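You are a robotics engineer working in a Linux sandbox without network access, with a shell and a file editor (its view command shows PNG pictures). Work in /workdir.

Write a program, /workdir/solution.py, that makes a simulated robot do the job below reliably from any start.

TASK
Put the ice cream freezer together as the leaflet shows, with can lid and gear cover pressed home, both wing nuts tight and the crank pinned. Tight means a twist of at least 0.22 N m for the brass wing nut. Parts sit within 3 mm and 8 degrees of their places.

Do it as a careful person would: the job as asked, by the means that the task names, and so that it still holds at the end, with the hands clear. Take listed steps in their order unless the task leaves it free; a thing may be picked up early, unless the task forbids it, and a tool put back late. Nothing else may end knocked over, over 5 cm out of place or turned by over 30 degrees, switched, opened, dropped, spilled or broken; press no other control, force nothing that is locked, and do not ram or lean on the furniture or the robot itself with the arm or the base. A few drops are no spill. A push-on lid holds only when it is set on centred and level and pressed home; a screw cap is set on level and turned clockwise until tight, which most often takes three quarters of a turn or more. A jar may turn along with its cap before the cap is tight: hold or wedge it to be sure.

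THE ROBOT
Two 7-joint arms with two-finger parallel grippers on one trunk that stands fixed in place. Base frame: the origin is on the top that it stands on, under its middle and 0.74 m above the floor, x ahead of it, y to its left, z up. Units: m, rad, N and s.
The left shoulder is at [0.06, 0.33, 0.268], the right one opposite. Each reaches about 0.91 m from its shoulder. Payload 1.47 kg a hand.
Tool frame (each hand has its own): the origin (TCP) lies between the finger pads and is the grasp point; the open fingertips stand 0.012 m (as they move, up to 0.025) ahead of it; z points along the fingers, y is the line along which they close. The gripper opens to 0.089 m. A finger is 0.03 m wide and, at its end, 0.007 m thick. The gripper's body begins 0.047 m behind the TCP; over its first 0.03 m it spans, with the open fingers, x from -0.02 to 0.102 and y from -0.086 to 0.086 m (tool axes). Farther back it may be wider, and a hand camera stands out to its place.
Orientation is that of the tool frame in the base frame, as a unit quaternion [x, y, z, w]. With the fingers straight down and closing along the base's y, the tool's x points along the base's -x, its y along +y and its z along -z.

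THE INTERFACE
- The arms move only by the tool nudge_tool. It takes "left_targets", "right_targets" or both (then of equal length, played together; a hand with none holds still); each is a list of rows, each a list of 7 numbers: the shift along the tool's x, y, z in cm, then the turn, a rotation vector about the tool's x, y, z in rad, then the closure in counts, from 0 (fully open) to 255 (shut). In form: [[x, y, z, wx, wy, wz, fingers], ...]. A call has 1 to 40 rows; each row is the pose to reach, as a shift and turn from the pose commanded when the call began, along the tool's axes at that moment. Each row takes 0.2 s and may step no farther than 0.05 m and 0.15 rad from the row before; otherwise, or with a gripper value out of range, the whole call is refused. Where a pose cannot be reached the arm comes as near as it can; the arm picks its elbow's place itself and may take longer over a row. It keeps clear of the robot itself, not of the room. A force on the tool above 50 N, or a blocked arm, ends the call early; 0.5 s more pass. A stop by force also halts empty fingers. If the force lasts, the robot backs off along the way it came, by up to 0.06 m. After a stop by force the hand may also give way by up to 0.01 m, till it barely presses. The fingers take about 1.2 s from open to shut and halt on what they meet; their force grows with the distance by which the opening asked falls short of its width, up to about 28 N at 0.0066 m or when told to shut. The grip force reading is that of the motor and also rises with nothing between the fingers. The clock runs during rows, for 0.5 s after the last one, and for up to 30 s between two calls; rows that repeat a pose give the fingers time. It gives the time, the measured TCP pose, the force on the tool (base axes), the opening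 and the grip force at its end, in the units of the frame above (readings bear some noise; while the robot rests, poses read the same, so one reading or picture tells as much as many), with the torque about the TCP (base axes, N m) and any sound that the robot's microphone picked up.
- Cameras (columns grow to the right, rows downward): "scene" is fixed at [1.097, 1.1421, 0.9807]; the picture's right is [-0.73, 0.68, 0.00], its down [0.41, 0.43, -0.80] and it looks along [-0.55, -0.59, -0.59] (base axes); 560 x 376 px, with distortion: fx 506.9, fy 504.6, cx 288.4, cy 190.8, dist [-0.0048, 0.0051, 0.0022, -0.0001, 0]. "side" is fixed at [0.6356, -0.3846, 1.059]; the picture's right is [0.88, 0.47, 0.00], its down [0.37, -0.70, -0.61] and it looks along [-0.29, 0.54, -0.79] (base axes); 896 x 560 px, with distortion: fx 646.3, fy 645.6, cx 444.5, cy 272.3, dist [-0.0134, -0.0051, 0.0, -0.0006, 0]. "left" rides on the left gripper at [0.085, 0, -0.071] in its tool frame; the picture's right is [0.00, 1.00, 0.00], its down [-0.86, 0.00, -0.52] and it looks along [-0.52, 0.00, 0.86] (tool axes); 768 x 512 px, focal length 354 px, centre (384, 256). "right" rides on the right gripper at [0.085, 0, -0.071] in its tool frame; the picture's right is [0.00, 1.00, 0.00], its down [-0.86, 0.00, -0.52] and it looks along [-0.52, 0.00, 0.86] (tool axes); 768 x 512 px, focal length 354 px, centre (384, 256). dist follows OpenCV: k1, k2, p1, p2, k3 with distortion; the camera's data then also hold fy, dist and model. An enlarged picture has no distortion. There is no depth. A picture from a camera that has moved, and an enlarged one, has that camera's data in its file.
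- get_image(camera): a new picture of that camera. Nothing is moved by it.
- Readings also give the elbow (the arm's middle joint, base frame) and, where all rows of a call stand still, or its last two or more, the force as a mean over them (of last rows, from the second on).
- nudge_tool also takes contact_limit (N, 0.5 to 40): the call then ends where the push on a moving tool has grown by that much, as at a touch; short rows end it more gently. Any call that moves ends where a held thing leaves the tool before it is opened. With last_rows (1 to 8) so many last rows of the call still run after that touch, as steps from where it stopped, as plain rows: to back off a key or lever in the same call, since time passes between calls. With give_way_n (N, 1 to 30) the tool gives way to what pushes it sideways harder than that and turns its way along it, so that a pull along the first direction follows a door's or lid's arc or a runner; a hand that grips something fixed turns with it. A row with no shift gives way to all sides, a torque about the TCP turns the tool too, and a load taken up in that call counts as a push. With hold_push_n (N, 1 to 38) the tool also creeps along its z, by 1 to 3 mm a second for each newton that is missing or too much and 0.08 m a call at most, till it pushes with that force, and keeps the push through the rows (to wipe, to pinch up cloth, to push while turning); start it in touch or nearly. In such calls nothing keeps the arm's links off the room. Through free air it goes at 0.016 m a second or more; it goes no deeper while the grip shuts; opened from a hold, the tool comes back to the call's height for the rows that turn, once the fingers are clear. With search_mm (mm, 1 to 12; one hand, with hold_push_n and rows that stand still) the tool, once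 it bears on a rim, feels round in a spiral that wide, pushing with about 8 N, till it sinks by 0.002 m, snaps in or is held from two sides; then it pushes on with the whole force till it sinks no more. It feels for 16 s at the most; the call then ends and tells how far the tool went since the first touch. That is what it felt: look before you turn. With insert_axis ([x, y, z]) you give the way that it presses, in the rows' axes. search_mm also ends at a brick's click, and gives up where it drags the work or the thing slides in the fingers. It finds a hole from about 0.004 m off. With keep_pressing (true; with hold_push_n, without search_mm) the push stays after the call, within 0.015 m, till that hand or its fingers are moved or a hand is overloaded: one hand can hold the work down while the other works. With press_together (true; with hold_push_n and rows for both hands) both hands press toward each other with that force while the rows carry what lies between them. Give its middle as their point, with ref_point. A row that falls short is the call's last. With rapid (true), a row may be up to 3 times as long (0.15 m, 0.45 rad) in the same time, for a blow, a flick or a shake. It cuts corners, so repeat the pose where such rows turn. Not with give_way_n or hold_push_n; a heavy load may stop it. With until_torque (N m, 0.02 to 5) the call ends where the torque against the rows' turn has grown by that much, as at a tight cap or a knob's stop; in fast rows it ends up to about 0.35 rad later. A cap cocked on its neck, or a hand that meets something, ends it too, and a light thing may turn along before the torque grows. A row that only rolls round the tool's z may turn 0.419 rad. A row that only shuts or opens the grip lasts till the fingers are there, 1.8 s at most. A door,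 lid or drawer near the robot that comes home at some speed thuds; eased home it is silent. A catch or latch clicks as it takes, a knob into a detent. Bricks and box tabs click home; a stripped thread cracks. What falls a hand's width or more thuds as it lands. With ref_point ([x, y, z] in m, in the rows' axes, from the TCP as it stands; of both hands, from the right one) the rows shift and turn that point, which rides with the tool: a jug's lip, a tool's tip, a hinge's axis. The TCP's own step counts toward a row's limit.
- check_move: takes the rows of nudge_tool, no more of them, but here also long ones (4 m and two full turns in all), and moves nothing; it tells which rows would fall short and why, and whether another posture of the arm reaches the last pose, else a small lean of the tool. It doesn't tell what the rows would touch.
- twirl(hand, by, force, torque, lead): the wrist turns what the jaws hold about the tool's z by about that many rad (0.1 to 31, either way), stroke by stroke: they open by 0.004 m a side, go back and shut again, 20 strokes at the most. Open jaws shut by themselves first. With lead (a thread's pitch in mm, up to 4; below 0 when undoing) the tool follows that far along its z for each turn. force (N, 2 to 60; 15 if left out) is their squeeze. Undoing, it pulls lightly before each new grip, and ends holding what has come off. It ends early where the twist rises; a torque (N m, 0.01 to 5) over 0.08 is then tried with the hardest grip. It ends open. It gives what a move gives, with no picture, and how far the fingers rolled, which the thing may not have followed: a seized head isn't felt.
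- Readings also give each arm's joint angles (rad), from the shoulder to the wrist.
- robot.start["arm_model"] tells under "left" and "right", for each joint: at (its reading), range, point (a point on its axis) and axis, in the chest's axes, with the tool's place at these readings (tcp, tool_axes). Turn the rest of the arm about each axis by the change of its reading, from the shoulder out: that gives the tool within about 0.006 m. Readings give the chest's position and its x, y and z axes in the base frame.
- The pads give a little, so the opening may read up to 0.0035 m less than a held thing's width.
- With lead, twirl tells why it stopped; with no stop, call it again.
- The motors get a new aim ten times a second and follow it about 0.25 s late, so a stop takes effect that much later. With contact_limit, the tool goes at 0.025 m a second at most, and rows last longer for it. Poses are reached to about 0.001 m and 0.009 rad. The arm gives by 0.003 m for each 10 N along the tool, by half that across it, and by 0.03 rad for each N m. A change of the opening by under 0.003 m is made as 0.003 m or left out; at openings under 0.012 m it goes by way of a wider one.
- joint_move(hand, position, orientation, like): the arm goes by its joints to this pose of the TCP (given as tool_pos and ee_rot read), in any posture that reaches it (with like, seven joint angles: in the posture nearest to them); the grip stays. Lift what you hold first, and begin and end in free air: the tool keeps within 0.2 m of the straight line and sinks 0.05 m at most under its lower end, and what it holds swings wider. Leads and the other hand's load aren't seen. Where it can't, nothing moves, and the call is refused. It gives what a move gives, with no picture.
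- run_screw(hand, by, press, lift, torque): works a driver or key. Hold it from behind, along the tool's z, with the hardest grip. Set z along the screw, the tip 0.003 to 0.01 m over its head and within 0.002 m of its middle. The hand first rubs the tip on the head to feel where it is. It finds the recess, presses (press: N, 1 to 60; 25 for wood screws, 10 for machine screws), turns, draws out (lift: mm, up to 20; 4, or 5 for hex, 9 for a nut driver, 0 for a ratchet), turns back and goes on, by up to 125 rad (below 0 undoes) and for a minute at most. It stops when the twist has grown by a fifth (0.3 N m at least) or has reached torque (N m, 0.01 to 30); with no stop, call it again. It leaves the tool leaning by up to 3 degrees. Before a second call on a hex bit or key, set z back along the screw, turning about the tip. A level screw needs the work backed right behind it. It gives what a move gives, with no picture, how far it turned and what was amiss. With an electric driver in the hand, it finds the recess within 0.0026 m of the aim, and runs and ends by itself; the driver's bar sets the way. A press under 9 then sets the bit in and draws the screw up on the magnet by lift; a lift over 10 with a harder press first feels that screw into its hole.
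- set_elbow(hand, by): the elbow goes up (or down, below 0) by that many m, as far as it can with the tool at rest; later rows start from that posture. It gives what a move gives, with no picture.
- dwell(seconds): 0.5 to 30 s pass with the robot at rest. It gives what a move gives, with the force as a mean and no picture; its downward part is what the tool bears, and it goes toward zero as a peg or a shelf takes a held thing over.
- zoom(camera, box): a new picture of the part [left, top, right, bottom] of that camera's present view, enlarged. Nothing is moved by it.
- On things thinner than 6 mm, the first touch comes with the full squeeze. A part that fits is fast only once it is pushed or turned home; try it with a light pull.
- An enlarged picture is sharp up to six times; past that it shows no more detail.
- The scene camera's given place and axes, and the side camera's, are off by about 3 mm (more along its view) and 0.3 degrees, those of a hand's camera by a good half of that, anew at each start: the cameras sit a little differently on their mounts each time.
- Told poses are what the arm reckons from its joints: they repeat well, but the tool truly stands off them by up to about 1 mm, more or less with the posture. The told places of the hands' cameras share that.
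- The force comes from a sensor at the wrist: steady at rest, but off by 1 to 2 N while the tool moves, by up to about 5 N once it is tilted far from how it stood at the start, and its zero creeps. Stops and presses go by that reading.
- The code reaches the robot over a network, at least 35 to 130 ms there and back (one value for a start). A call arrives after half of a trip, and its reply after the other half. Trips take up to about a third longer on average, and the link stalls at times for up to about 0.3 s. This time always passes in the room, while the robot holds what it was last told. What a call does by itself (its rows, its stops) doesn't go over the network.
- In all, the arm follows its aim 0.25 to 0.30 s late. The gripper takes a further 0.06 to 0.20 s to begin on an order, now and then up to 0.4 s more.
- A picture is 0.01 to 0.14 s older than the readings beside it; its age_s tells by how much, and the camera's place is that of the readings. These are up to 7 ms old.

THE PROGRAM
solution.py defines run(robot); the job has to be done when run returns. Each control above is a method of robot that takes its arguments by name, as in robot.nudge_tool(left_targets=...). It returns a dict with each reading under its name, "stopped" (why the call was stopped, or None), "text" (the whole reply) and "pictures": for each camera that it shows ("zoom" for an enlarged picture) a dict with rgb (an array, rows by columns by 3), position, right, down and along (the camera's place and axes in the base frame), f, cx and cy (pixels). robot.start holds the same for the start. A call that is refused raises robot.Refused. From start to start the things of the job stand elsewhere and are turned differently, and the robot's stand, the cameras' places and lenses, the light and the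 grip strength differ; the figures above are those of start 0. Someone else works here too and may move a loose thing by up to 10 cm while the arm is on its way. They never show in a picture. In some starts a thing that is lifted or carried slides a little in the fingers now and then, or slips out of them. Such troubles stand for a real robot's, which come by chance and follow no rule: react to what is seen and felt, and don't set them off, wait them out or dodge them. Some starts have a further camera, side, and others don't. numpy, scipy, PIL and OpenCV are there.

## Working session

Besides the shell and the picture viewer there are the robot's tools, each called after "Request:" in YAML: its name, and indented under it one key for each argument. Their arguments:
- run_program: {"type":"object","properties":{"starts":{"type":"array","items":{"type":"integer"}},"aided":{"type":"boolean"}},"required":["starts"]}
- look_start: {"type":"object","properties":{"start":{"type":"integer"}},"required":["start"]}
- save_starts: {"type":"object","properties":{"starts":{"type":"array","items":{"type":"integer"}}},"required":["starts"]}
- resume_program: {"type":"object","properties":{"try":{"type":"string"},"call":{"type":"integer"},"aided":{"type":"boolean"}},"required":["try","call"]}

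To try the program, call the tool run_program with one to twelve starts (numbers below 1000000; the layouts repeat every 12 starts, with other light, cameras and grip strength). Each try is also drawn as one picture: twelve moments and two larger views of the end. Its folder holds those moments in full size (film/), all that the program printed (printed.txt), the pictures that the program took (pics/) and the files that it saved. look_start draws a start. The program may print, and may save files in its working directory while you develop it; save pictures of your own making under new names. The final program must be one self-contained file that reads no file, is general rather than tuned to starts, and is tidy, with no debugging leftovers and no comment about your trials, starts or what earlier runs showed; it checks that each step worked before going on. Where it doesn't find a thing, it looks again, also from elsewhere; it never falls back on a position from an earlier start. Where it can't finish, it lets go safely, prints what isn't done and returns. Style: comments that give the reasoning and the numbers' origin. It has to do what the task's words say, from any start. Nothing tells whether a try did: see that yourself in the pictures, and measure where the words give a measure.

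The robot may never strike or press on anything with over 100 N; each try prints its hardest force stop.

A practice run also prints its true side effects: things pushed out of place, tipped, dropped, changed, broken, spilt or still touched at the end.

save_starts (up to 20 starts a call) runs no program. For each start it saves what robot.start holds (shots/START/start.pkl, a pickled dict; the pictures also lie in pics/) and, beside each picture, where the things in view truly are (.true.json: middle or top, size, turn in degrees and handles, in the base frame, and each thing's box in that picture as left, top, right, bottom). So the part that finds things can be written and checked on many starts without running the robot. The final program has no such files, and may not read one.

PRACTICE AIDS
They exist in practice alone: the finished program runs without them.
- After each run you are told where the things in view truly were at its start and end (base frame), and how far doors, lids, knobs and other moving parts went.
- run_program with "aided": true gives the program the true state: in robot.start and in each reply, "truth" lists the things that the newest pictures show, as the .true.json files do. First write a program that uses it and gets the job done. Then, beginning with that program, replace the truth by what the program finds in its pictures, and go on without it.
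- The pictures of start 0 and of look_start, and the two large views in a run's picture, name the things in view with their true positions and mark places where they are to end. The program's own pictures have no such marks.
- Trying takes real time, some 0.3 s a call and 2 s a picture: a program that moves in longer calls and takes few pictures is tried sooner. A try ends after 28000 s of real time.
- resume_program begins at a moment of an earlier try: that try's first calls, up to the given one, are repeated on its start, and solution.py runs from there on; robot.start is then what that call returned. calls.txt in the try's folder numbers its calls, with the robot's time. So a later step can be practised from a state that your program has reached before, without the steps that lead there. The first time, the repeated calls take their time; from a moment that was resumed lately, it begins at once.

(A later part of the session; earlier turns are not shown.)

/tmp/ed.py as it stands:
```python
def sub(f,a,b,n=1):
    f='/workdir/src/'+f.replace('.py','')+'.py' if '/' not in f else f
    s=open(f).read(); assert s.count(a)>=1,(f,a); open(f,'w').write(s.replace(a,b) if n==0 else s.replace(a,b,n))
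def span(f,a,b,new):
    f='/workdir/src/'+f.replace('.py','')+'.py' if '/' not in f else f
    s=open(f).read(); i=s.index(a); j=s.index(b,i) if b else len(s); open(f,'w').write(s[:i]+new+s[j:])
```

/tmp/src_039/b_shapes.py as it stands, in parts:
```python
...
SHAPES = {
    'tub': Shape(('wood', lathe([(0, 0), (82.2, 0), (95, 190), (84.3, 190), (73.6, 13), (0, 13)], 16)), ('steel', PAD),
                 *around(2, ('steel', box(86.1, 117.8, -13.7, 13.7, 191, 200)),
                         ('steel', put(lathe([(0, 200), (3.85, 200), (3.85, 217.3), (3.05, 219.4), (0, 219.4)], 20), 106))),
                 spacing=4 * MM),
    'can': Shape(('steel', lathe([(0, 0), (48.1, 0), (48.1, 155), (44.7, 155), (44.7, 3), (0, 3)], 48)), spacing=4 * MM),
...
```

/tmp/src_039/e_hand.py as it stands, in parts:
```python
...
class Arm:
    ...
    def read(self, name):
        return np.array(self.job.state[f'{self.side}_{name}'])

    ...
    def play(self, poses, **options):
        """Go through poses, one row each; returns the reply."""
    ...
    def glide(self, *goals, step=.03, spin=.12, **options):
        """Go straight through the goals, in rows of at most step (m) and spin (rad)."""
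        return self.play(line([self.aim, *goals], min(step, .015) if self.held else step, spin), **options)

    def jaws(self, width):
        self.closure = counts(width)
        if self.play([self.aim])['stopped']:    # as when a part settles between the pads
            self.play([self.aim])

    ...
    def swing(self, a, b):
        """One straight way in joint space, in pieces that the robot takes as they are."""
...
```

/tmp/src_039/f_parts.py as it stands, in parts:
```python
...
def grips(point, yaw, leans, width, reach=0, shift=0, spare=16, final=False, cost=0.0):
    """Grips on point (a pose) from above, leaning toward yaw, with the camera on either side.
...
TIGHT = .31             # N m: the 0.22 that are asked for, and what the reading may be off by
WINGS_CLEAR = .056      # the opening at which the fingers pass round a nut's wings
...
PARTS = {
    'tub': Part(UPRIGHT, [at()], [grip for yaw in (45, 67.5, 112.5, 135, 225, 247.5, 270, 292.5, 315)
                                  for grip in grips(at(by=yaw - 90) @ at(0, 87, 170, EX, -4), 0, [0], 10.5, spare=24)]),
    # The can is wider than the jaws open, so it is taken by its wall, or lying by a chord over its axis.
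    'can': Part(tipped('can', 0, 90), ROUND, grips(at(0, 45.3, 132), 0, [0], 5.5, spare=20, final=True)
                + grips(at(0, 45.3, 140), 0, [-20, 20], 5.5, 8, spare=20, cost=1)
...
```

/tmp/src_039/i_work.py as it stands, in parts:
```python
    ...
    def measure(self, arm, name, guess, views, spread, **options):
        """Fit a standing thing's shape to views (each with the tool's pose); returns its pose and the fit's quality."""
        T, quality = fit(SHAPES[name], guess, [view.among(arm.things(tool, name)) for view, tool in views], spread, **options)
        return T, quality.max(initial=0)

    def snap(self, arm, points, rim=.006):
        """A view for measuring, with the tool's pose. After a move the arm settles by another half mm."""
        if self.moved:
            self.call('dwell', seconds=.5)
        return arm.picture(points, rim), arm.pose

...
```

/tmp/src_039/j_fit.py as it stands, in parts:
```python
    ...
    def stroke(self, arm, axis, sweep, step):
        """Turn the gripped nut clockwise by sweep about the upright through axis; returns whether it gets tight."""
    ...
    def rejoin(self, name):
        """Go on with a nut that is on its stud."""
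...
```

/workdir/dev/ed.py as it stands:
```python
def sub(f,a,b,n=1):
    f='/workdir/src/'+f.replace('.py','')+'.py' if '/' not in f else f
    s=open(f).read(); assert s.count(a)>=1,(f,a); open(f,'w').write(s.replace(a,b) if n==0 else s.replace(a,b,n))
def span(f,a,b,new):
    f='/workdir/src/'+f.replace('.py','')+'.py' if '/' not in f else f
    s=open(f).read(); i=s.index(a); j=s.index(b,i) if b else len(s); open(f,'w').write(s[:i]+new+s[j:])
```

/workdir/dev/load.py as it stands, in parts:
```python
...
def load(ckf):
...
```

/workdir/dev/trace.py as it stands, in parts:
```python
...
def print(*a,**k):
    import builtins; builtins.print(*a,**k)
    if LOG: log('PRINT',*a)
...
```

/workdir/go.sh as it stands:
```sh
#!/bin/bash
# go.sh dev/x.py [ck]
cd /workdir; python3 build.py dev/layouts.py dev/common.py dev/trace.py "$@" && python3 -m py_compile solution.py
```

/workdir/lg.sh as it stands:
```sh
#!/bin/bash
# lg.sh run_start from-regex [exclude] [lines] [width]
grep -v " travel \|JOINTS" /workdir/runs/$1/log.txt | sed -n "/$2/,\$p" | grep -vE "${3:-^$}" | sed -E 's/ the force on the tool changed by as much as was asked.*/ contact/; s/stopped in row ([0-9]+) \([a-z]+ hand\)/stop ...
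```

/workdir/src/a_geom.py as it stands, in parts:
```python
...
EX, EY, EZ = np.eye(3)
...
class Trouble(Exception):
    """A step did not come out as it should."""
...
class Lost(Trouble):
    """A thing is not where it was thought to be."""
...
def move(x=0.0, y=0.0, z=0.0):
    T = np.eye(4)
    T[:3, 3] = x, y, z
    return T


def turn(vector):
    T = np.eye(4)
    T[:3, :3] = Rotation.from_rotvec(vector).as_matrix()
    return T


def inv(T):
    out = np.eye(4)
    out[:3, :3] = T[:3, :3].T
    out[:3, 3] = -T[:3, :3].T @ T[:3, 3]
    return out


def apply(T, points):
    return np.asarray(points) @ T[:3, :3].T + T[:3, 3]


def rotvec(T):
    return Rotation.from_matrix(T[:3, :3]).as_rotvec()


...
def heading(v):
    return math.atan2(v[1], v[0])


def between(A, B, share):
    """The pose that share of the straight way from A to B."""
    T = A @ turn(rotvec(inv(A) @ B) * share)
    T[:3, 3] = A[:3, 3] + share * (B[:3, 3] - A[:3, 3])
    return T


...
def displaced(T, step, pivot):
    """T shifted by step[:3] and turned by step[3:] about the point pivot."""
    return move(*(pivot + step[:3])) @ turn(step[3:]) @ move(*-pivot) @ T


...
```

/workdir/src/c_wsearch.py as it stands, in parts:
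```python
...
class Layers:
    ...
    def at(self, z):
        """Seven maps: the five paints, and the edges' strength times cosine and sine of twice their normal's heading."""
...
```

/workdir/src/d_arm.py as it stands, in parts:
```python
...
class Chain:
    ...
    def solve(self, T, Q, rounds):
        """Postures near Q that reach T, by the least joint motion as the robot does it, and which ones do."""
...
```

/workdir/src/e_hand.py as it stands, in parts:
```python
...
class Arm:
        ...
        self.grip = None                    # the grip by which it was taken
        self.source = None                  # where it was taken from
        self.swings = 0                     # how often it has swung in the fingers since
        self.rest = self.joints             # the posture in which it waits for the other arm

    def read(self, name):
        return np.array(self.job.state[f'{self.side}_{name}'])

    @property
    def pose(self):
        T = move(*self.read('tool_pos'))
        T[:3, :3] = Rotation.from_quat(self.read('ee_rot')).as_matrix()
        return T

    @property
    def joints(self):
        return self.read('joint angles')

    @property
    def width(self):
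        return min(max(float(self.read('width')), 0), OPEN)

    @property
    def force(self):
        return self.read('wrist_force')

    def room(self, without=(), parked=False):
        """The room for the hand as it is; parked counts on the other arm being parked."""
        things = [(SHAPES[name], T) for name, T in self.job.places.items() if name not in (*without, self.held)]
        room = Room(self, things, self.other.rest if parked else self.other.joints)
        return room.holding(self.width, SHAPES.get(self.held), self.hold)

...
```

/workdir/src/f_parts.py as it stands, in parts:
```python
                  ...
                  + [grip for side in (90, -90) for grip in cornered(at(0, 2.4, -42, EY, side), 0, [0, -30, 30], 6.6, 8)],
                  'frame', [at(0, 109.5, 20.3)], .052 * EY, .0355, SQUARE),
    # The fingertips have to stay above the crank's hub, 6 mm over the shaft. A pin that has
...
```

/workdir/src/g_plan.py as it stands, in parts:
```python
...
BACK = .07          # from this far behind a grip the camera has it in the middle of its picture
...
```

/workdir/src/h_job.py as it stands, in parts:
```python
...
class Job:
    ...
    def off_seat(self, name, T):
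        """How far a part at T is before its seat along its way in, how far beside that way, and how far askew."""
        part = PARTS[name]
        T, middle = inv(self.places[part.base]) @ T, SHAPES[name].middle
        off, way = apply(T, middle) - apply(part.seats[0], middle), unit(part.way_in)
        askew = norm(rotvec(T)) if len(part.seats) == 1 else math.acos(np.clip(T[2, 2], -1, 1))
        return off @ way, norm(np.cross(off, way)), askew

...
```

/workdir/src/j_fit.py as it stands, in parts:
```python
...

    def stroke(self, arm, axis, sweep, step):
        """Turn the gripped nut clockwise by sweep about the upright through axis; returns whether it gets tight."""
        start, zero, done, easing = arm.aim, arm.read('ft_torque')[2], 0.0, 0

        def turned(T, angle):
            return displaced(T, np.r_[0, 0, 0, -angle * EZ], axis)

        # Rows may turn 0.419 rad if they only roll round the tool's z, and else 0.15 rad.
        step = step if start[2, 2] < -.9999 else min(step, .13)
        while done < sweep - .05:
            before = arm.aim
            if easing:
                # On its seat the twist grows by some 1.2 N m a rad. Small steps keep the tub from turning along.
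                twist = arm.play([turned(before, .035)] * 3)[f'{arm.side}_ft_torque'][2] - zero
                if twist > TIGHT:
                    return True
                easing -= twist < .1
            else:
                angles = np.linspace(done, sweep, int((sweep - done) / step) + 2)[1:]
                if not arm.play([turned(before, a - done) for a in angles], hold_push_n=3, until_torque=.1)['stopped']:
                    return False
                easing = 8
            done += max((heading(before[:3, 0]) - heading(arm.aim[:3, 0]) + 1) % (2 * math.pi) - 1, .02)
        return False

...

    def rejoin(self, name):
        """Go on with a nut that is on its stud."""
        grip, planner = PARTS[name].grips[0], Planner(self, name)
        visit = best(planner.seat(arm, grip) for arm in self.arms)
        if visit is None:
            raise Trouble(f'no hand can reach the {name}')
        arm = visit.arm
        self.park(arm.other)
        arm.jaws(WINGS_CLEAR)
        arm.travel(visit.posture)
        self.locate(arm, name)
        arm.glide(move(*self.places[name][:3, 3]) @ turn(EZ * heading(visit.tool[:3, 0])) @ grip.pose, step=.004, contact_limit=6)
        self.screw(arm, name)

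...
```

```bash
cd /workdir && cat > /tmp/e3.py <<'E'
exec(open('/workdir/dev/ed.py').read())
span('j_fit','    def stroke(self, arm, axis, sweep, step):','    def rejoin(self, name):','''    def stroke(self, arm, axis, sweep, step, zero):
        """Turn the gripped nut clockwise by sweep about the upright through axis; returns whether it gets tight.

        zero is what the twist reads with no load.
        """
        yaw, easing = heading(arm.aim[:3, 0]), 0

        def turned(angle):
            return displaced(arm.aim, np.r_[0, 0, 0, -angle * EZ], axis)

        # Rows may turn 0.419 rad if they only roll round the tool's z, and else 0.15 rad.
        step = step if arm.aim[2, 2] < -.9999 else min(step, .13)
        for _ in range(60):
            left = sweep - arm.swept(yaw)
            if left < .05 or not .014 < arm.width < .026:       # done, or the 18 mm hub is not between the pads
                break
            if easing:
                # On its seat the twist grows by some 1.2 N m a rad. Small steps keep the tub from turning along.
                arm.play([turned(.035)] * 3)
                if arm.twist - zero > TIGHT:
                    return True
                easing -= arm.twist - zero < .1
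            else:
                angles = np.linspace(0, left, int(left / step) + 2)[1:41]
                if arm.play([turned(angle) for angle in angles], hold_push_n=3, until_torque=.1)['stopped']:
                    easing = 8
                elif angles[-1] == left:
                    break
        return False

    def screw(self, arm, name):
        """Turn a nut down its stud until it is tight, by half turns that begin as the hand stands now."""
        shape, grip = SHAPES[name], PARTS[name].grips[0]
        posture, yaw, offset, zero = arm.joints, heading(arm.aim[:3, 0]), np.zeros(3), arm.twist
        gripped = bool(arm.held)
        if gripped:
            self.places[name], arm.held = arm.pose @ arm.hold, None
        for _ in range(24):                 # it has 8 mm to go, at 0.7 mm a stroke
            nut, skip = self.places[name], 0.0
            axis = nut[:3, 3] + offset
            if not gripped:
                # The fingers close between the wings if these are within 25 degrees of straight.
                skip = (yaw - heading(nut[:3, 0]) + .42) % math.pi - .42
                skip = skip if skip > .42 else 0.0
                tool, goal = move(*axis) @ turn(EZ * yaw) @ grip.pose, posture
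                for angle in np.linspace(0, skip, 8):
                    goal = arm.chain.solve(tool @ turn(EZ * angle), goal[None], 8)[0][0]
                # Rows keep the fingers clear of the wings, and the joint move undoes the elbow's drift.
                arm.play([arm.aim @ turn(EZ * angle) for angle in np.linspace(0, skip - arm.swept(yaw), 10)[1:]])
                arm.swing(arm.joints, goal)
                zero = arm.twist
                arm.jaws(0)
            before, short = arm.pose, self.off_seat(name, nut)[0]
            # A stop takes some three rows to work, so near the seat they are short.
            tight = self.stroke(arm, axis, math.pi - skip, .35 if short > .0025 else .055, zero)
            if tight and short > .004:      # crossed on the thread: half a turn back frees it
                arm.glide(*(between(arm.aim, before, share) for share in (.5, 1)))
                tight = False
            pull = arm.force
            self.places[name] = displaced(nut, np.r_[0, 0, -.0005, rotvec(arm.pose @ inv(before)) * EZ], nut[:3, 3])
            arm.jaws(WINGS_CLEAR)
            # A sideways pull at the stroke's end tells that the true axis lies that way, by some 0.1 mm a newton.
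            offset, gripped = np.clip(offset + (pull - arm.force) * (1, 1, 0) * .0001, -.0015, .0015), False
            view = self.snap(arm, apply(self.places[name], shape.corners))
            # Under a hard twist the hub slips in the fingers until the wings meet them.
            for lag in (0, .45, -.45, .9, 1.35, -.9):
                nut, quality = self.measure(arm, name, self.places[name] @ turn(EZ * lag), [view],
                                            (.0005, .0005, .0012, .005, .005, .25))
                if quality > .45:
                    break
            else:
                raise Lost(name)
            self.places[name] = nut
            if tight:
                arm.glide(arm.aim @ move(z=-BACK))
                return
        raise Trouble(f'the {name} does not get tight')

''')
sub('e_hand','''    def room(self, without''','''    @property
    def twist(self):
        """The torque on the hand about the upright: positive where it turns something clockwise."""
        return self.read('ft_torque')[2]

    def swept(self, yaw):
        """How far the downright hand has turned clockwise since its x pointed to yaw."""
        return (yaw - heading(self.aim[:3, 0]) + 1) % (2 * math.pi) - 1

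    def room(self, without''')
sub('f_parts',"[at(0, 109.5, 20.3)], .052 * EY, .0355","[at(0, 109, 20.3)], .052 * EY, .036")
E
python3 /tmp/e3.py && grep -h "screw nut" runs/03[69]*/log.txt | grep -oE "q=\[[0-9.]+" | cut -c4- | python3 -c "
import sys,numpy as np
q=np.array([float(x) for x in sys.stdin]); print(np.histogram(q,np.arange(0,1.01,.05))[0])"; ./lg.sh 039_start77 "^149 t=" "rate dasher n=1 q=\[0\.[0-3]" 60 150 | sed -n '/RESULT dasher/q;p'
```

```text
[  0   7   2   3   9  12   8   3   0   0   5   0   4  66 112 210 109   0
   0   0]
149 t=298.1 mount l [292.3 218.4 428.8] F [1. 0.6 -1.6] Mz 0.12 w=8.7 
 fit#81 rate dasher n=1 q=[0.4] d= [-0. -0.25 -0.45] r= [-0.08 -0.98 -0.74]
156 t=309.0 sight l [368.3 218.3 432.2] F [0.2 0.3 -1.6] Mz 0.01 w=8.7 
159 t=313.1 sight l [207.7 138.2 431.8] F [0.5 0.3 -1.3] Mz 0.03 w=8.7 
162 t=316.4 sight l [288.3 218.1 432.] F [0.3 0.6 -1.2] Mz 0.06 w=8.7 
 fit#82 sight can n=2 q=[0.66 0.84] d= [-0.66 -0.28 -0.54] r= [0.09 0.01 -0.]
163 t=319.2 insert l [287.5 217.2 385.6] F [0.9 0.5 -0.8] Mz 0.12 w=8.7 cl10 
166 t=323.8 insert l [287.4 217.4 377.6] F [0.4 0.5 -1.2] Mz 0.07 w=8.7 
167 t=328.8 insert l [287.5 216.8 354.8] F [0.6 0.3 -0.2] Mz 0.06 w=8.7 cl5 stop22: contact
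168 t=330.1 insert l [287.8 216.4 354.8] F [0.2 -0.4 1.3] Mz 0.04 w=8.7 cl5 stop4: contact
171 t=350.7 insert l [286. 217.5 353.3] F [1.3 -0.3 5.9] Mz 0. w=8.7 {'hold_push_n': 7, 'search_mm': 3, 'insert_axis': [0.7774291703329208, 0.01243863
172 t=352.2 insert l [286.4 218. 353.1] F [1. -0.3 2.1] Mz 0.05 w=8.7 cl5 stop5: contact
SHORT dasher 130.5 lean [0. 0. 0.]
PRINT the dasher does not go home; trying again
173 t=356.8 mount l [286.5 219.9 431.8] F [0.5 0.5 -1.1] Mz 0.07 w=8.7 
 fit#154 rate dasher n=1 q=[0.49] d= [-0.29 0.17 -0.47] r= [-0.6 0.11 0.04]
183 t=385.5 lay l [390.8 45.5 48.3] F [0.7 -0.1 -1.9] Mz -0.07 w=8.7 cl8 
184 t=388.3 lay l [390.4 46.4 40.8] F [0.4 0. -1.3] Mz -0.09 w=8.7 cl3 stop10: contact
185 t=389.5 jaws l [390.3 46.3 40.8] F [0.3 0. -0.6] Mz -0.04 w=28.8 
186 t=391.1 release l [398.8 56. 55.3] F [0.6 -0.3 -0.5] Mz -0.07 w=28.8 
187 t=392.1 release l [419.3 82.3 93.] F [0.4 0. -0.8] Mz -0.04 w=28.8 
 fit#155 locate dasher n=1 q=[0.69] d= [1.64 1.27 0.59] r= [-0.26 -0.08 0.18]
PLAN dasher cost 1.7 left grip 2 stop False 5.4s
190 t=399.8 jaws l [419.3 82.1 92.6] F [0.7 -0.1 -0.7] Mz -0.07 w=28.8 
 fit#156 locate dasher n=1 q=[0.7] d= [0.08 0.32 0.13] r= [-0.11 -0.09 0.14]
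194 t=403.1 close_in l [397.9 61.1 71.] F [0.2 -0.2 -0.6] Mz -0.03 w=28.8 
 fit#157 locate dasher n=1 q=[0.68] d= [-0.3 -0.17 0.11] r= [-0.19 0.09 -0.01]
197 t=406.8 close_in l [387.3 43.9 41.4] F [0.4 -0.3 -0.5] Mz -0.05 w=28.8 cl6 
198 t=408.2 jaws l [388.1 44.7 41.6] F [0.8 -0.5 -0.7] Mz -0.02 w=8.7 
199 t=409.6 lift l [387.8 44.6 81.8] F [0.4 -0.2 -2.] Mz -0.04 w=8.7 
 fit#158 rate dasher n=1 q=[0.59] d= [0.68 0.19 -0.] r= [0.3 0.04 -0.14]
 fit#159 rate dasher n=1 q=[0.61] d= [0.64 -0.01 -0.29] r= [0.3 0.12 -0.25]
201 t=415.4 upend l [342.7 -35.1 231.7] F [-0.5 0.1 -0.7] Mz -0.05 w=8.7 
 fit#183 rate dasher n=1 q=[0.41] d= [-0.01 0.08 -0.23] r= [-0.21 0.02 0.4]
209 t=430.3 sight l [202. 176.4 429.] F [-0.2 0.2 -1.1] Mz -0.03 w=8.7 
212 t=434.2 sight l [362.7 136.6 428.6] F [-0.3 0.5 -1.] Mz -0.04 w=8.7 
215 t=437.5 sight l [282.1 216.6 429.3] F [-0.1 0.3 -0.7] Mz -0.02 w=8.7 
 fit#184 sight can n=2 q=[0.21 0.9] d= [-0.14 1.69 -0.38] r= [0.03 0.04 -0.]
216 t=440.2 insert l [282.2 217.9 383.3] F [0. 0.5 -0.5] Mz -0.01 w=8.7 cl10 
 fit#185 rate dasher n=1 q=[0.42] d= [-0.11 0.17 0.07] r= [-0.09 0.09 0.54]
 fit#186 rate dasher n=1 q=[0.48] d= [-0.26 0.14 -0.16] r= [-0.1 -0.04 0.56]
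218 t=441.7 insert l [282.2 218.4 376.1] F [-0.1 0.6 -0.5] Mz -0.01 w=8.7 
219 t=450.3 insert l [281.7 218.1 273.2] F [-0.5 0.5 -0.6] Mz -0.05 w=8.7 cl5 
220 t=456.5 insert l [281.5 218.1 220.5] F [-0.6 0.2 0.9] Mz -0.05 w=8.7 cl5 stop28: contact
SHORT dasher -0.3556 lean [0. 0. 0.]
221 t=457.5 jaws l [281.4 218.1 220.4] F [-0.3 0.5 0.8] Mz -0.03 w=14.7 
222 t=459.1 release l [279.3 201.8 232.6] F [-0.3 0.5 0.7] Mz -0.05 w=14.7 
223 t=460.1 release l [273.3 161.5 261.6] F [-0.1 0.1 0.6] Mz -0.01 w=14.7 
 fit#187 locate dasher n=1 q=[0.58] d= [0.38 1.92 0.15] r= [0.01 0.01 0.09]
 fit#188 locate dasher n=1 q=[0.48] d= [0.14 0.42 0.65] r= [0.67 0.02 0.49]
```

```bash
cd /workdir && ./go.sh && timeout 120 python3 dev/lint.py; wc -l src/*.py; ls runs | tail -5; df -h /workdir | tail -1; free -m
```

```text
undefined {}
unknown attrs {'arm': 1868, 'take_stock': 2464, 'posture': 2334, '__dict__': 2521}
unused names ['os', 'aid', 'peek', 'unpack', '_detect', '_', 'restore', 'json']
unused attrs ['aid', '_detect', 'restore', 'peek', 'unpack']
long lines [238, 509, 537, 638, 1337, 1342, 1343, 1459, 1731, 1931, 2035, 2336, 2437, 2451, 2460, 2466, 2467, 2469, 2484, 2496, 2498, 2499, 2500, 2512, 2514, 2515, 2521, 2522, 2531, 2541, 2542, 2557, 2563, 2576] lines 2588
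   200 src/a_geom.py
    52 src/b_shapes.py
   209 src/c_vision.py
   213 src/c_wsearch.py
   301 src/d_arm.py
   195 src/e_hand.py
   192 src/f_parts.py
   189 src/g_plan.py
   374 src/h_job.py
   247 src/i_work.py
   262 src/j_fit.py
  2434 total
039_start74
039_start75
039_start76
039_start77
040_start68
/dev/vda        252G   14G   68G  18% /
               total        used        free      shared  buff/cache   available
Mem:            3984         386        3628          13         187        3598
Swap:              0           0           0
```

```bash
cd /workdir && cat src/a_geom.py src/b_shapes.py src/c_vision.py
```

```text
import copy
import functools
import math
from collections import namedtuple
from dataclasses import dataclass, replace
from operator import itemgetter

import cv2
import numpy as np
from scipy.spatial import cKDTree
from scipy.spatial.transform import Rotation

MM = 1e-3
DEG = math.pi / 180
EX, EY, EZ = np.eye(3)
FIRST = itemgetter(0)


class Trouble(Exception):
    """A step did not come out as it should."""


class Impasse(Trouble):
    """A trouble that another try is unlikely to mend."""


class Lost(Trouble):
    """A thing is not where it was thought to be."""

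    def __init__(self, name):
        super().__init__(f'the {name} is not where it was')
        self.name = name


# ---------------------------------------------------------------------------
# Poses: 4 x 4 matrices, in m and rad
# ---------------------------------------------------------------------------

def move(x=0.0, y=0.0, z=0.0):
    T = np.eye(4)
    T[:3, 3] = x, y, z
    return T


def turn(vector):
    T = np.eye(4)
    T[:3, :3] = Rotation.from_rotvec(vector).as_matrix()
    return T


def inv(T):
    out = np.eye(4)
    out[:3, :3] = T[:3, :3].T
    out[:3, 3] = -T[:3, :3].T @ T[:3, 3]
    return out


def apply(T, points):
    return np.asarray(points) @ T[:3, :3].T + T[:3, 3]


def rotvec(T):
    return Rotation.from_matrix(T[:3, :3]).as_rotvec()


def norm(v):
    return np.linalg.norm(v, axis=-1)


def unit(v):
    return v / (norm(v)[..., None] + 1e-12)


def heading(v):
    return math.atan2(v[1], v[0])


def between(A, B, share):
    """The pose that share of the straight way from A to B."""
    T = A @ turn(rotvec(inv(A) @ B) * share)
    T[:3, 3] = A[:3, 3] + share * (B[:3, 3] - A[:3, 3])
    return T


def line(poses, step, spin):
    """Poses on the straight ways through poses, at most step (m) and spin (rad) apart, without the first."""
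    out = []
    for A, B in zip(poses, poses[1:]):
        count = int(max(norm(B[:3, 3] - A[:3, 3]) / step, norm(rotvec(inv(A) @ B)) / spin)) + 1
        out += [between(A, B, (k + 1) / count) for k in range(count)]
    return out


def displaced(T, step, pivot):
    """T shifted by step[:3] and turned by step[3:] about the point pivot."""
    return move(*(pivot + step[:3])) @ turn(step[3:]) @ move(*-pivot) @ T


# ---------------------------------------------------------------------------
# Shapes: triangle meshes, built from outlines in mm
# ---------------------------------------------------------------------------

def skin(rings):
    """Triangles that join each closed ring of corners to the next."""
    a, d = rings[:-1], rings[1:]
    b, c = np.roll(a, -1, 1), np.roll(d, -1, 1)
    faces = np.concatenate([np.stack([a, b, c], 2), np.stack([a, c, d], 2)]).reshape(-1, 3, 3)
    area = np.cross(faces[:, 1] - faces[:, 0], faces[:, 2] - faces[:, 0])
    outward = np.einsum('ij,ij', area, faces[:, 0]) > 0
    return faces[norm(area) > 1e-9][:, ::1 if outward else -1] * MM


def lathe(profile, sides=40):
    """A closed (radius, z) outline swept round z."""
    r, z = np.array(list(profile) + [profile[0]], float).T
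    a = (np.arange(sides) + .5) * 2 * math.pi / sides
    return skin(np.stack([np.outer(r, np.cos(a)), np.outer(r, np.sin(a)), np.outer(z, a * 0 + 1)], 2))


def rod(radius, z0, z1, sides=24):
    return lathe([(0, z0), (radius, z0), (radius, z1), (0, z1)], sides)


def prism(outline, z0, z1):
    """A convex (x, y) outline drawn out along z."""
    rim = np.array(outline, float)
    hub = rim * 0 + rim.mean(0)
    return skin(np.array([np.c_[xy, np.full(len(xy), z)] for xy, z in ((hub, z0), (rim, z0), (rim, z1), (hub, z1))]))


def box(x0, x1, y0, y1, z0, z1):
    return prism([(x0, y0), (x1, y0), (x1, y1), (x0, y1)], z0, z1)


def put(faces, x=0, y=0, z=0, about=EZ, by=0):
    """The faces turned by so many degrees, then shifted by so many mm."""
    return apply(move(x * MM, y * MM, z * MM) @ turn(about * by * DEG), faces)


def scatter(faces, spacing):
    """Points all over the faces, about spacing apart, and the face of each."""
    points, owners = [], []
    for k, face in enumerate(faces):
        # Rows fan out from the corner opposite the shortest side.
        first = np.argmin(norm(np.roll(face, -1, 0) - np.roll(face, -2, 0)))
        a, b, c = np.roll(face, -first, 0)
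        u = np.linspace(0, 1, int(max(norm(b - a), norm(c - a)) / spacing * 1.5) + 2)[:, None, None]
        v = np.linspace(0, 1, int(norm(c - b) / spacing * 1.5) + 2)[None, :, None]
        points.append((a + u * (b - a + v * (c - b))).reshape(-1, 3))
        owners.append(np.full(len(points[-1]), k))
    points, owners = np.concatenate(points), np.concatenate(owners)
    keep = np.unique(np.floor(points / spacing + .37).astype(int), axis=0, return_index=True)[1]
    return points[keep], owners[keep]


class Shape:
    """A rigid thing made of (colour, faces) pieces, with the edges a camera may see."""

    def __init__(self, *pieces, spacing=3 * MM):
        self.faces = np.concatenate([faces for _, faces in pieces])
        self.colours = np.concatenate([[colour] * len(faces) for colour, faces in pieces])
        self.normals = unit(np.cross(self.faces[:, 1] - self.faces[:, 0], self.faces[:, 2] - self.faces[:, 0]))
        self.corners = self.faces.reshape(-1, 3)
        self.middle = (self.corners.min(0) + self.corners.max(0)) / 2
        self.radius = norm(self.corners - self.middle).max()
        self.spacing, self._cloud = spacing, None
        edges, first = [], 0
        for _, faces in pieces:
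            sides = {}
            for k, face in enumerate(np.round(faces * 1e7).astype(int).tolist(), first):
                for i in range(3):
                    sides.setdefault(tuple(sorted((tuple(face[i]), tuple(face[i - 1])))), []).append((k, i))
            edges += [(*pair[0], pair[1][0]) for pair in sides.values() if len(pair) == 2]
            first += len(faces)
        k, i, other = np.array(edges).T
        bend = np.einsum('ij,ij->i', self.normals[k], self.normals[other])
        k, i, other, bend = (x[bend < .9999] for x in (k, i, other, bend))
        self.ends = np.stack([self.faces[k, i], self.faces[k, i - 1]], 1)
        self.sides = np.stack([self.normals[k], self.normals[other]], 1)
        self.sharp = bend < math.cos(32 * DEG)

    def cloud(self):
        """Points on the surface and the face of each."""
        if self._cloud is None:
            self._cloud = scatter(self.faces, self.spacing)
        return self._cloud


def hidden(points, eye, faces):
    """Which points lie behind a face, seen from eye (all in one frame)."""
    a, b, c = (faces[:, i] - eye for i in range(3))
    volume = np.einsum('ij,ij->i', a, np.cross(b, c))
    front = volume < -1e-15
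    rays = (points - eye).astype(np.float32)
    # Each ray as a mix of the three rays to a face's corners: all shares are
    # positive where it passes through the face, and their sum tells the depth.
    shares = [rays @ (np.cross(p[front], q[front]) / volume[front, None]).T.astype(np.float32)
              for p, q in ((b, c), (c, a), (a, b))]
    inside = (shares[0] > -1e-5) & (shares[1] > -1e-5) & (shares[2] > -1e-5)
    return (inside & (sum(shares) > 1 + .4 * MM / norm(rays)[:, None])).any(1)


# ---------------------------------------------------------------------------
# The parts. All sizes are in mm and were measured in close-up pictures.
# ---------------------------------------------------------------------------

def ring(inner, outer, z0, z1, sides=40):
    return lathe([(inner, z0), (outer, z0), (outer, z1), (inner, z1)], sides)


def along_y(faces, z=0):
    return put(faces, z=z, about=EX, by=-90)


def around(count, *pieces):
    """The pieces repeated evenly round z."""
    return [(colour, put(faces, by=360 * k / count)) for k in range(count) for colour, faces in pieces]


ROOT2 = math.sqrt(2)                # a lathe with four sides makes a square from its half diagonal
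WING = put(prism([(8, 2.3), (17.9, 7.2), (23.9, 17.1), (21, 24), (14.2, 23), (8, 10.5)], -1.9, 1.9), about=EX, by=90)

# Upright parts have their origin in the middle of their foot. Tub and frame have x along
# the studs and y toward the crank; the crank has its origin in the middle of its hub.
PAD = box(-13.8, 13.8, 80.2, 95.6, 190, 200)
SHAPES = {
    'tub': Shape(('wood', lathe([(0, 0), (82.2, 0), (95, 190), (84.3, 190), (73.6, 13), (0, 13)], 16)), ('steel', PAD),
                 *around(2, ('steel', box(86.1, 117.8, -13.7, 13.7, 191, 200)),
                         ('steel', put(lathe([(0, 200), (3.85, 200), (3.85, 217.3), (3.05, 219.4), (0, 219.4)], 20), 106))),
                 spacing=4 * MM),
    'can': Shape(('steel', lathe([(0, 0), (48.1, 0), (48.1, 155), (44.7, 155), (44.7, 3), (0, 3)], 48)), spacing=4 * MM),
    'dasher': Shape(('steel', lathe([(0, 0), (2.8, 0), (4.3, 2.4), (4.3, 203.6), (2.8, 206), (0, 206)], 16)),
                    *around(4, ('wood', box(33.4, 43, -1.7, 1.7, 15.3, 131.4)),
                            *(('steel', box(3, 34, -1.2, 1.2, z - 5.3, z + 5.3)) for z in (24.6, 72.8, 121.1)))),
    'lid': Shape(('steel', lathe([(5, 0), (52.2, 0), (52.2, 12), (14, 12), (14, 28), (5, 28)], 48))),
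    'frame': Shape(('green', lathe([(5, 0), (30.1, 0), (30.1, 32), (27, 32), (27, 9.7), (5, 9.7)])),
                   ('green', along_y(rod(10.9, 28, 100), 20.3)), ('green', box(-12, 12, 27.5, 100, 0, 9.7)),
                   ('steel', along_y(lathe([(0, 100), (6 * ROOT2, 100), (6 * ROOT2, 132.4), (4 * ROOT2, 136.2), (0, 136.2)], 4), 20.3)),
                   ('dark', put(rod(3.15, 14.25, 26.35, 16), y=126.6)),
                   *around(2, ('green', box(27.5, 119, -12.9, 12.9, 0, 9.7)), ('dark', put(rod(4.6, -.05, 9.75, 20), 106)))),
    'nut': Shape(('brass', ring(4.9, 9.05, 0, 11.1, 24)), *around(2, ('brass', WING)), spacing=2 * MM),
    'gear': Shape(('brass', lathe([(4.8, 0), (22.6, 0), (22.6, 6), (10, 6), (10, 26), (4.8, 26)], 32))),
    'cover': Shape(('green', lathe([(0, 0), (26, 0), (26, 6), (30.1, 6), (30.1, 13.8), (8.3, 17.6), (8.3, 33.2),
                                    (6.6, 35), (0, 35)]))),
    'crank': Shape(('green', along_y(ring(6.3 * ROOT2, 11.75 * ROOT2, -8.85, 8.85, 4))),
                   ('green', box(-6.3, 6.3, -.85, 5.75, -87.9, -11.4)),
                   ('red', along_y(lathe([(0, 6), (6.8, 6), (9.85, 14.6), (11.7, 51), (9.7, 68.2), (0, 68.2)], 24), -80.2))),
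    'pin': Shape(('steel', rod(2.5, 0, 22.7, 16)), ('red', rod(6.1, 22.7, 39.7)), spacing=2 * MM),
    'block': Shape(('wood', box(-22, 22, -22, 22, 0, 28))),
    'leaflet': Shape(('steel', put(prism([(0, 0), (-140, 265), (-193, 0)], -210, 210), about=EX, by=90)), spacing=8 * MM),
}
SHAPES['nut 1'] = SHAPES['nut 2'] = SHAPES['nut']


# ---------------------------------------------------------------------------
# Vision: the edges of a shape are laid onto the edges in a picture
# ---------------------------------------------------------------------------

class View:
    """A picture with its camera's pose (x right, y down, z along)."""

    def __init__(self, picture, pose=None):
        if pose is None:
            pose = move(*picture['position'])
            axes = np.array([picture['right'], picture['down'], picture['along']]).T
            pose[:3, :3] = Rotation.from_matrix(axes).as_matrix()
        self.place(pose)
        self.f = picture['f']
        self.centre = np.array([picture['cx'], picture['cy']]) - .5
        self.rgb = np.asarray(picture['rgb'])[..., :3]
        self.size = np.array(self.rgb.shape[1::-1])
        self.blockers = []                  # shapes with their poses that may hide things
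        self.robot = np.zeros((0, 4))       # the robot as balls
        self.trust = 1.0                    # how well the camera's place is known
        self._known = {}

    @property
    def paints(self):
        if 'paints' not in self._known:
            self._known['paints'] = paints(self.rgb)
        return self._known['paints']

    def among(self, things):
        """The same view, with more shapes that may be in the way."""
        view = copy.copy(self)
        view.blockers = self.blockers + things
        return view

    def cut(self, points, rim):
        """The part of the view that shows the points and a rim round them, which is quicker to work on."""
        pixels, extra = self.project(points), self.f * rim / max(self.depth(points).min(), .02) + 16
        low = np.clip(pixels.min(0) - extra, 0, self.size - 1).astype(int)
        high = np.clip(pixels.max(0) + extra, low + 1, self.size).astype(int)
        view = copy.copy(self)
        view.rgb, view._known = self.rgb[low[1]:high[1], low[0]:high[0]], {}
        view.centre, view.size = self.centre - low, high - low
        return view

    def place(self, pose):
        self.pose, self.eye = pose, pose[:3, 3]

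    def depth(self, points):
        return (points - self.eye) @ self.pose[:3, 2]

    def project(self, points):
        p = (points - self.eye) @ self.pose[:3, :3]
        return self.centre + self.f * p[..., :2] / np.maximum(p[..., 2:], 1e-3)

    def inside(self, pixels, rim=2):
        return ((pixels >= rim) & (pixels <= self.size - 1 - rim)).all(-1)

    def sees(self, points, others=()):
        """Which points are in the picture and not behind a blocker or one of others."""
        seen = self.inside(self.project(points)) & (self.depth(points) > .02)
        rays = unit(points - self.eye)
        middles, radii = self.robot[:, :3] - self.eye, self.robot[:, 3]
        along = rays @ middles.T
        seen &= ~((along ** 2 > norm(middles) ** 2 - radii ** 2) & (along > radii + .02)
                  & (along < norm(points - self.eye)[:, None] - radii)).any(1)
        for shape, T in [*others, *self.blockers]:
            k = seen & (norm(np.cross(rays, apply(T, shape.middle) - self.eye)) < shape.radius)
            if k.any():
                back = inv(T)
                seen[k] = ~hidden(apply(back, points[k]), apply(back, self.eye), shape.faces)
        return seen

    def slopes(self, blur):
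        """The colour slopes along u and v after a blur of so many pixels, scaled to the height of a step."""
        blur = round(1.4 ** round(math.log(max(blur, 1), 1.4)), 2)
        if blur not in self._known:
            # The root evens out the contrast of dark and bright paint.
            soft = cv2.GaussianBlur(np.sqrt(self.rgb.astype(np.float32) + 8) * 16, (0, 0), blur)
            gain = math.hypot(blur, .8) * 2.5 / 8
            self._known[blur] = [cv2.Sobel(soft, -1, *order, scale=gain) for order in ((1, 0), (0, 1))]
        return self._known[blur]

    def contrast(self, pixels, normals, blur):
        """The colour step across normals at pixels, less half of that along them."""
        u, v = (np.ascontiguousarray(pixels[..., i], np.float32) for i in (0, 1))
        du, dv = (cv2.remap(s, u, v, cv2.INTER_LINEAR) for s in self.slopes(blur))
        nu, nv = normals[..., :1].astype(np.float32), normals[..., 1:].astype(np.float32)
        return np.maximum(norm(du * nu + dv * nv) - .5 * norm(du * nv - dv * nu), 0)


def outline(shape, T, view, count):
    """About count points on the shape's visible edges and the edges' directions, in its own frame."""
    eye = apply(inv(T), view.eye)
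    facing = np.einsum('ijk,ik->ij', shape.sides, eye - shape.ends[:, 0]) > 0
    ends = shape.ends[(facing[:, 0] != facing[:, 1]) | (facing.any(1) & shape.sharp)]
    ends = ends[(view.depth(apply(T, ends)) > .02).all(1)]
    if not len(ends):
        return np.zeros((0, 3)), np.zeros((0, 3))
    pixels = view.project(apply(T, ends))
    run = np.r_[0, np.cumsum(norm(pixels[:, 1] - pixels[:, 0]) + 1e-6)]
    at = np.arange(1, run[-1], max(2.5, run[-1] / (8 * count)))
    k = np.searchsorted(run, at) - 1
    along = ends[k, 1] - ends[k, 0]
    points = ends[k, 0] + along * ((at - run[k]) / (run[k + 1] - run[k]))[:, None]
    k = np.flatnonzero(view.inside(view.project(apply(T, points))))
    k = k[::max(1, len(k) // (2 * count))]
    k = k[view.sees(apply(T, points[k]), [(shape, T)])]
    return points[k], unit(along[k])


class Edges:
    """A shape's edge points as one view shows them at the pose T."""

    def __init__(self, view, T, points, along, pivot):
        self.view = view
        self.points = apply(T, points)
        self.pixels = view.project(self.points)
        tangent = unit(view.project(apply(T, points + along * 1e-4)) - self.pixels)
        self.normals = tangent[:, ::-1] * (1, -1)
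        self.scale = view.f / view.depth(self.points)
        # Pixels across the edge for each m of shift and each rad of turn about pivot.
        lean = -np.einsum('ij,ij->i', self.normals, self.pixels - view.centre) / view.f
        way = np.c_[self.normals, lean] @ view.pose[:3, :3].T * self.scale[:, None]
        self.jacobian = np.c_[way, np.cross(self.points - pivot, way)]

    def score(self, steps, pivot, blur):
        """For each trial step, the sum over the points of how clear an edge lies under them (0 to 1)."""
        k = slice(None, None, max(1, len(self.points) // 150))
        turns = Rotation.from_rotvec(steps[:, 3:]).as_matrix()
        points = (self.points[k] - pivot) @ turns.transpose(0, 2, 1) + (pivot + steps[:, None, :3])
        step = self.view.contrast(self.view.project(points), self.normals[k], blur)
        return (step / (step + 25)).mean(1) * len(self.points)

    def nearest(self, reach, blur):
        """For each point, the offset in pixels of the best edge within reach, and its contrast."""
        offsets = np.linspace(-1, 1, 25) * reach
        step = self.view.contrast(self.pixels[:, None] + offsets[:, None] * self.normals[:, None],
                                  self.normals[:, None], blur)
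        left, mid, right = step[:, :-2], step[:, 1:-1], step[:, 2:]
        merit = ((mid > left) & (mid >= right)) * mid / (mid + 25) * (1 - .7 * (offsets[1:-1] / reach) ** 2)
        i, k = np.arange(len(step)), merit.argmax(1)
        left, mid, right = left[i, k], mid[i, k], right[i, k]
        fine = np.clip(.5 * (right - left) / np.maximum(2 * mid - left - right, 1e-6), -.5, .5)
        return offsets[k + 1] + fine * reach / 12, mid * (merit[i, k] > 0)


def fit(shape, guess, views, spread, axes=np.eye(3), pivot=None, count=250):
    """Refine a shape's pose; returns it and, for each view, the share of its edge points that lie on edges.

    spread tells how far off the guess may be: three shifts along axes and three turns
    about them at pivot (a point of the shape). Trial poses are drawn in ever narrower
    clouds to get near, then robust least squares settle on the nearest edges.
    """
    rng = np.random.default_rng(0)
    pivot = apply(guess, shape.middle if pivot is None else pivot)
    basis = np.kron(np.eye(2), axes) * np.asarray(spread)
    state = np.zeros(6)
    corners = apply(guess, shape.ends.reshape(-1, 3))
    views = [view.cut(corners, 3 * (max(spread[:3]) + shape.radius * max(spread[3:]))) for view in views]

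    def pose():
        return displaced(guess, basis @ state, pivot)

    def trace():
        found = [(view, outline(shape, pose(), view, count)) for view in views]
        return [(view, points) for view, points in found if len(points[0]) > 8]

    def edges(lines):
        return [Edges(view, pose(), *points, pivot + (basis @ state)[:3]) for view, points in lines]

    lines = trace()
    if not lines:
        return guess, np.zeros(len(views))
    cloud = np.eye(6)
    for _ in range(7):
        now = edges(lines)
        widths = [np.median(norm(e.jacobian @ basis @ cloud)) for e in now]
        if max(widths) < 1.5:
            break
        trials = rng.normal(size=(900, 6)) @ cloud.T * rng.choice([.5, 1, 1.5], (900, 1))
        trials[0] = 0
        score = sum(e.score(trials @ basis.T, pivot + (basis @ state)[:3], min(width / 4, 8))
                    for e, width in zip(now, widths)) / sum(len(e.points) for e in now)
        best = trials[np.argsort(.001 * norm(state + trials) ** 2 - score)[:30]]
        state = state + best[:8].mean(0)
        cloud = np.linalg.cholesky(.7 * np.cov(best.T) + .12 * cloud @ cloud.T + 1e-12 * np.eye(6))
    for reach in (8, 6, 4, 3, 2.5, 2.5):
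        if reach in (8, 3):
            lines = trace()
            if not lines:
                return guess, np.zeros(len(views))
        now = edges(lines)
        # Reach is meant for an enlarged picture, at some 10 pixels a mm.
        reaches = [reach * np.clip(np.median(e.scale) * MM / 10, .45, 1) for e in now]
        found = [e.nearest(r, max(1, r / 4)) for e, r in zip(now, reaches)]
        offset, contrast = (np.concatenate(x) for x in zip(*found))
        width = np.concatenate([np.full(len(e.points), r / 3) for e, r in zip(now, reaches)])
        A = np.concatenate([e.jacobian for e in now]) @ basis
        step = np.zeros(6)
        for _ in range(5):
            # Neighbouring points err together, so ten of them count as one.
            weight = contrast / (contrast + 25) / (1 + ((offset - A @ step) / width) ** 2) ** 2 / width ** 2 / 10
            step = np.linalg.solve((A.T * weight) @ A + np.eye(6), (A.T * weight) @ offset - state)
        state = state + step
    hits = (contrast > 10) & (np.abs(offset - A @ step) < 2.2 * width)
    shares = dict(zip((e.view for e in now), map(np.mean, np.split(hits, np.cumsum([len(e.points) for e in now])[:-1]))))
    return pose(), np.array([shares.get(view, 0) for view in views])
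```

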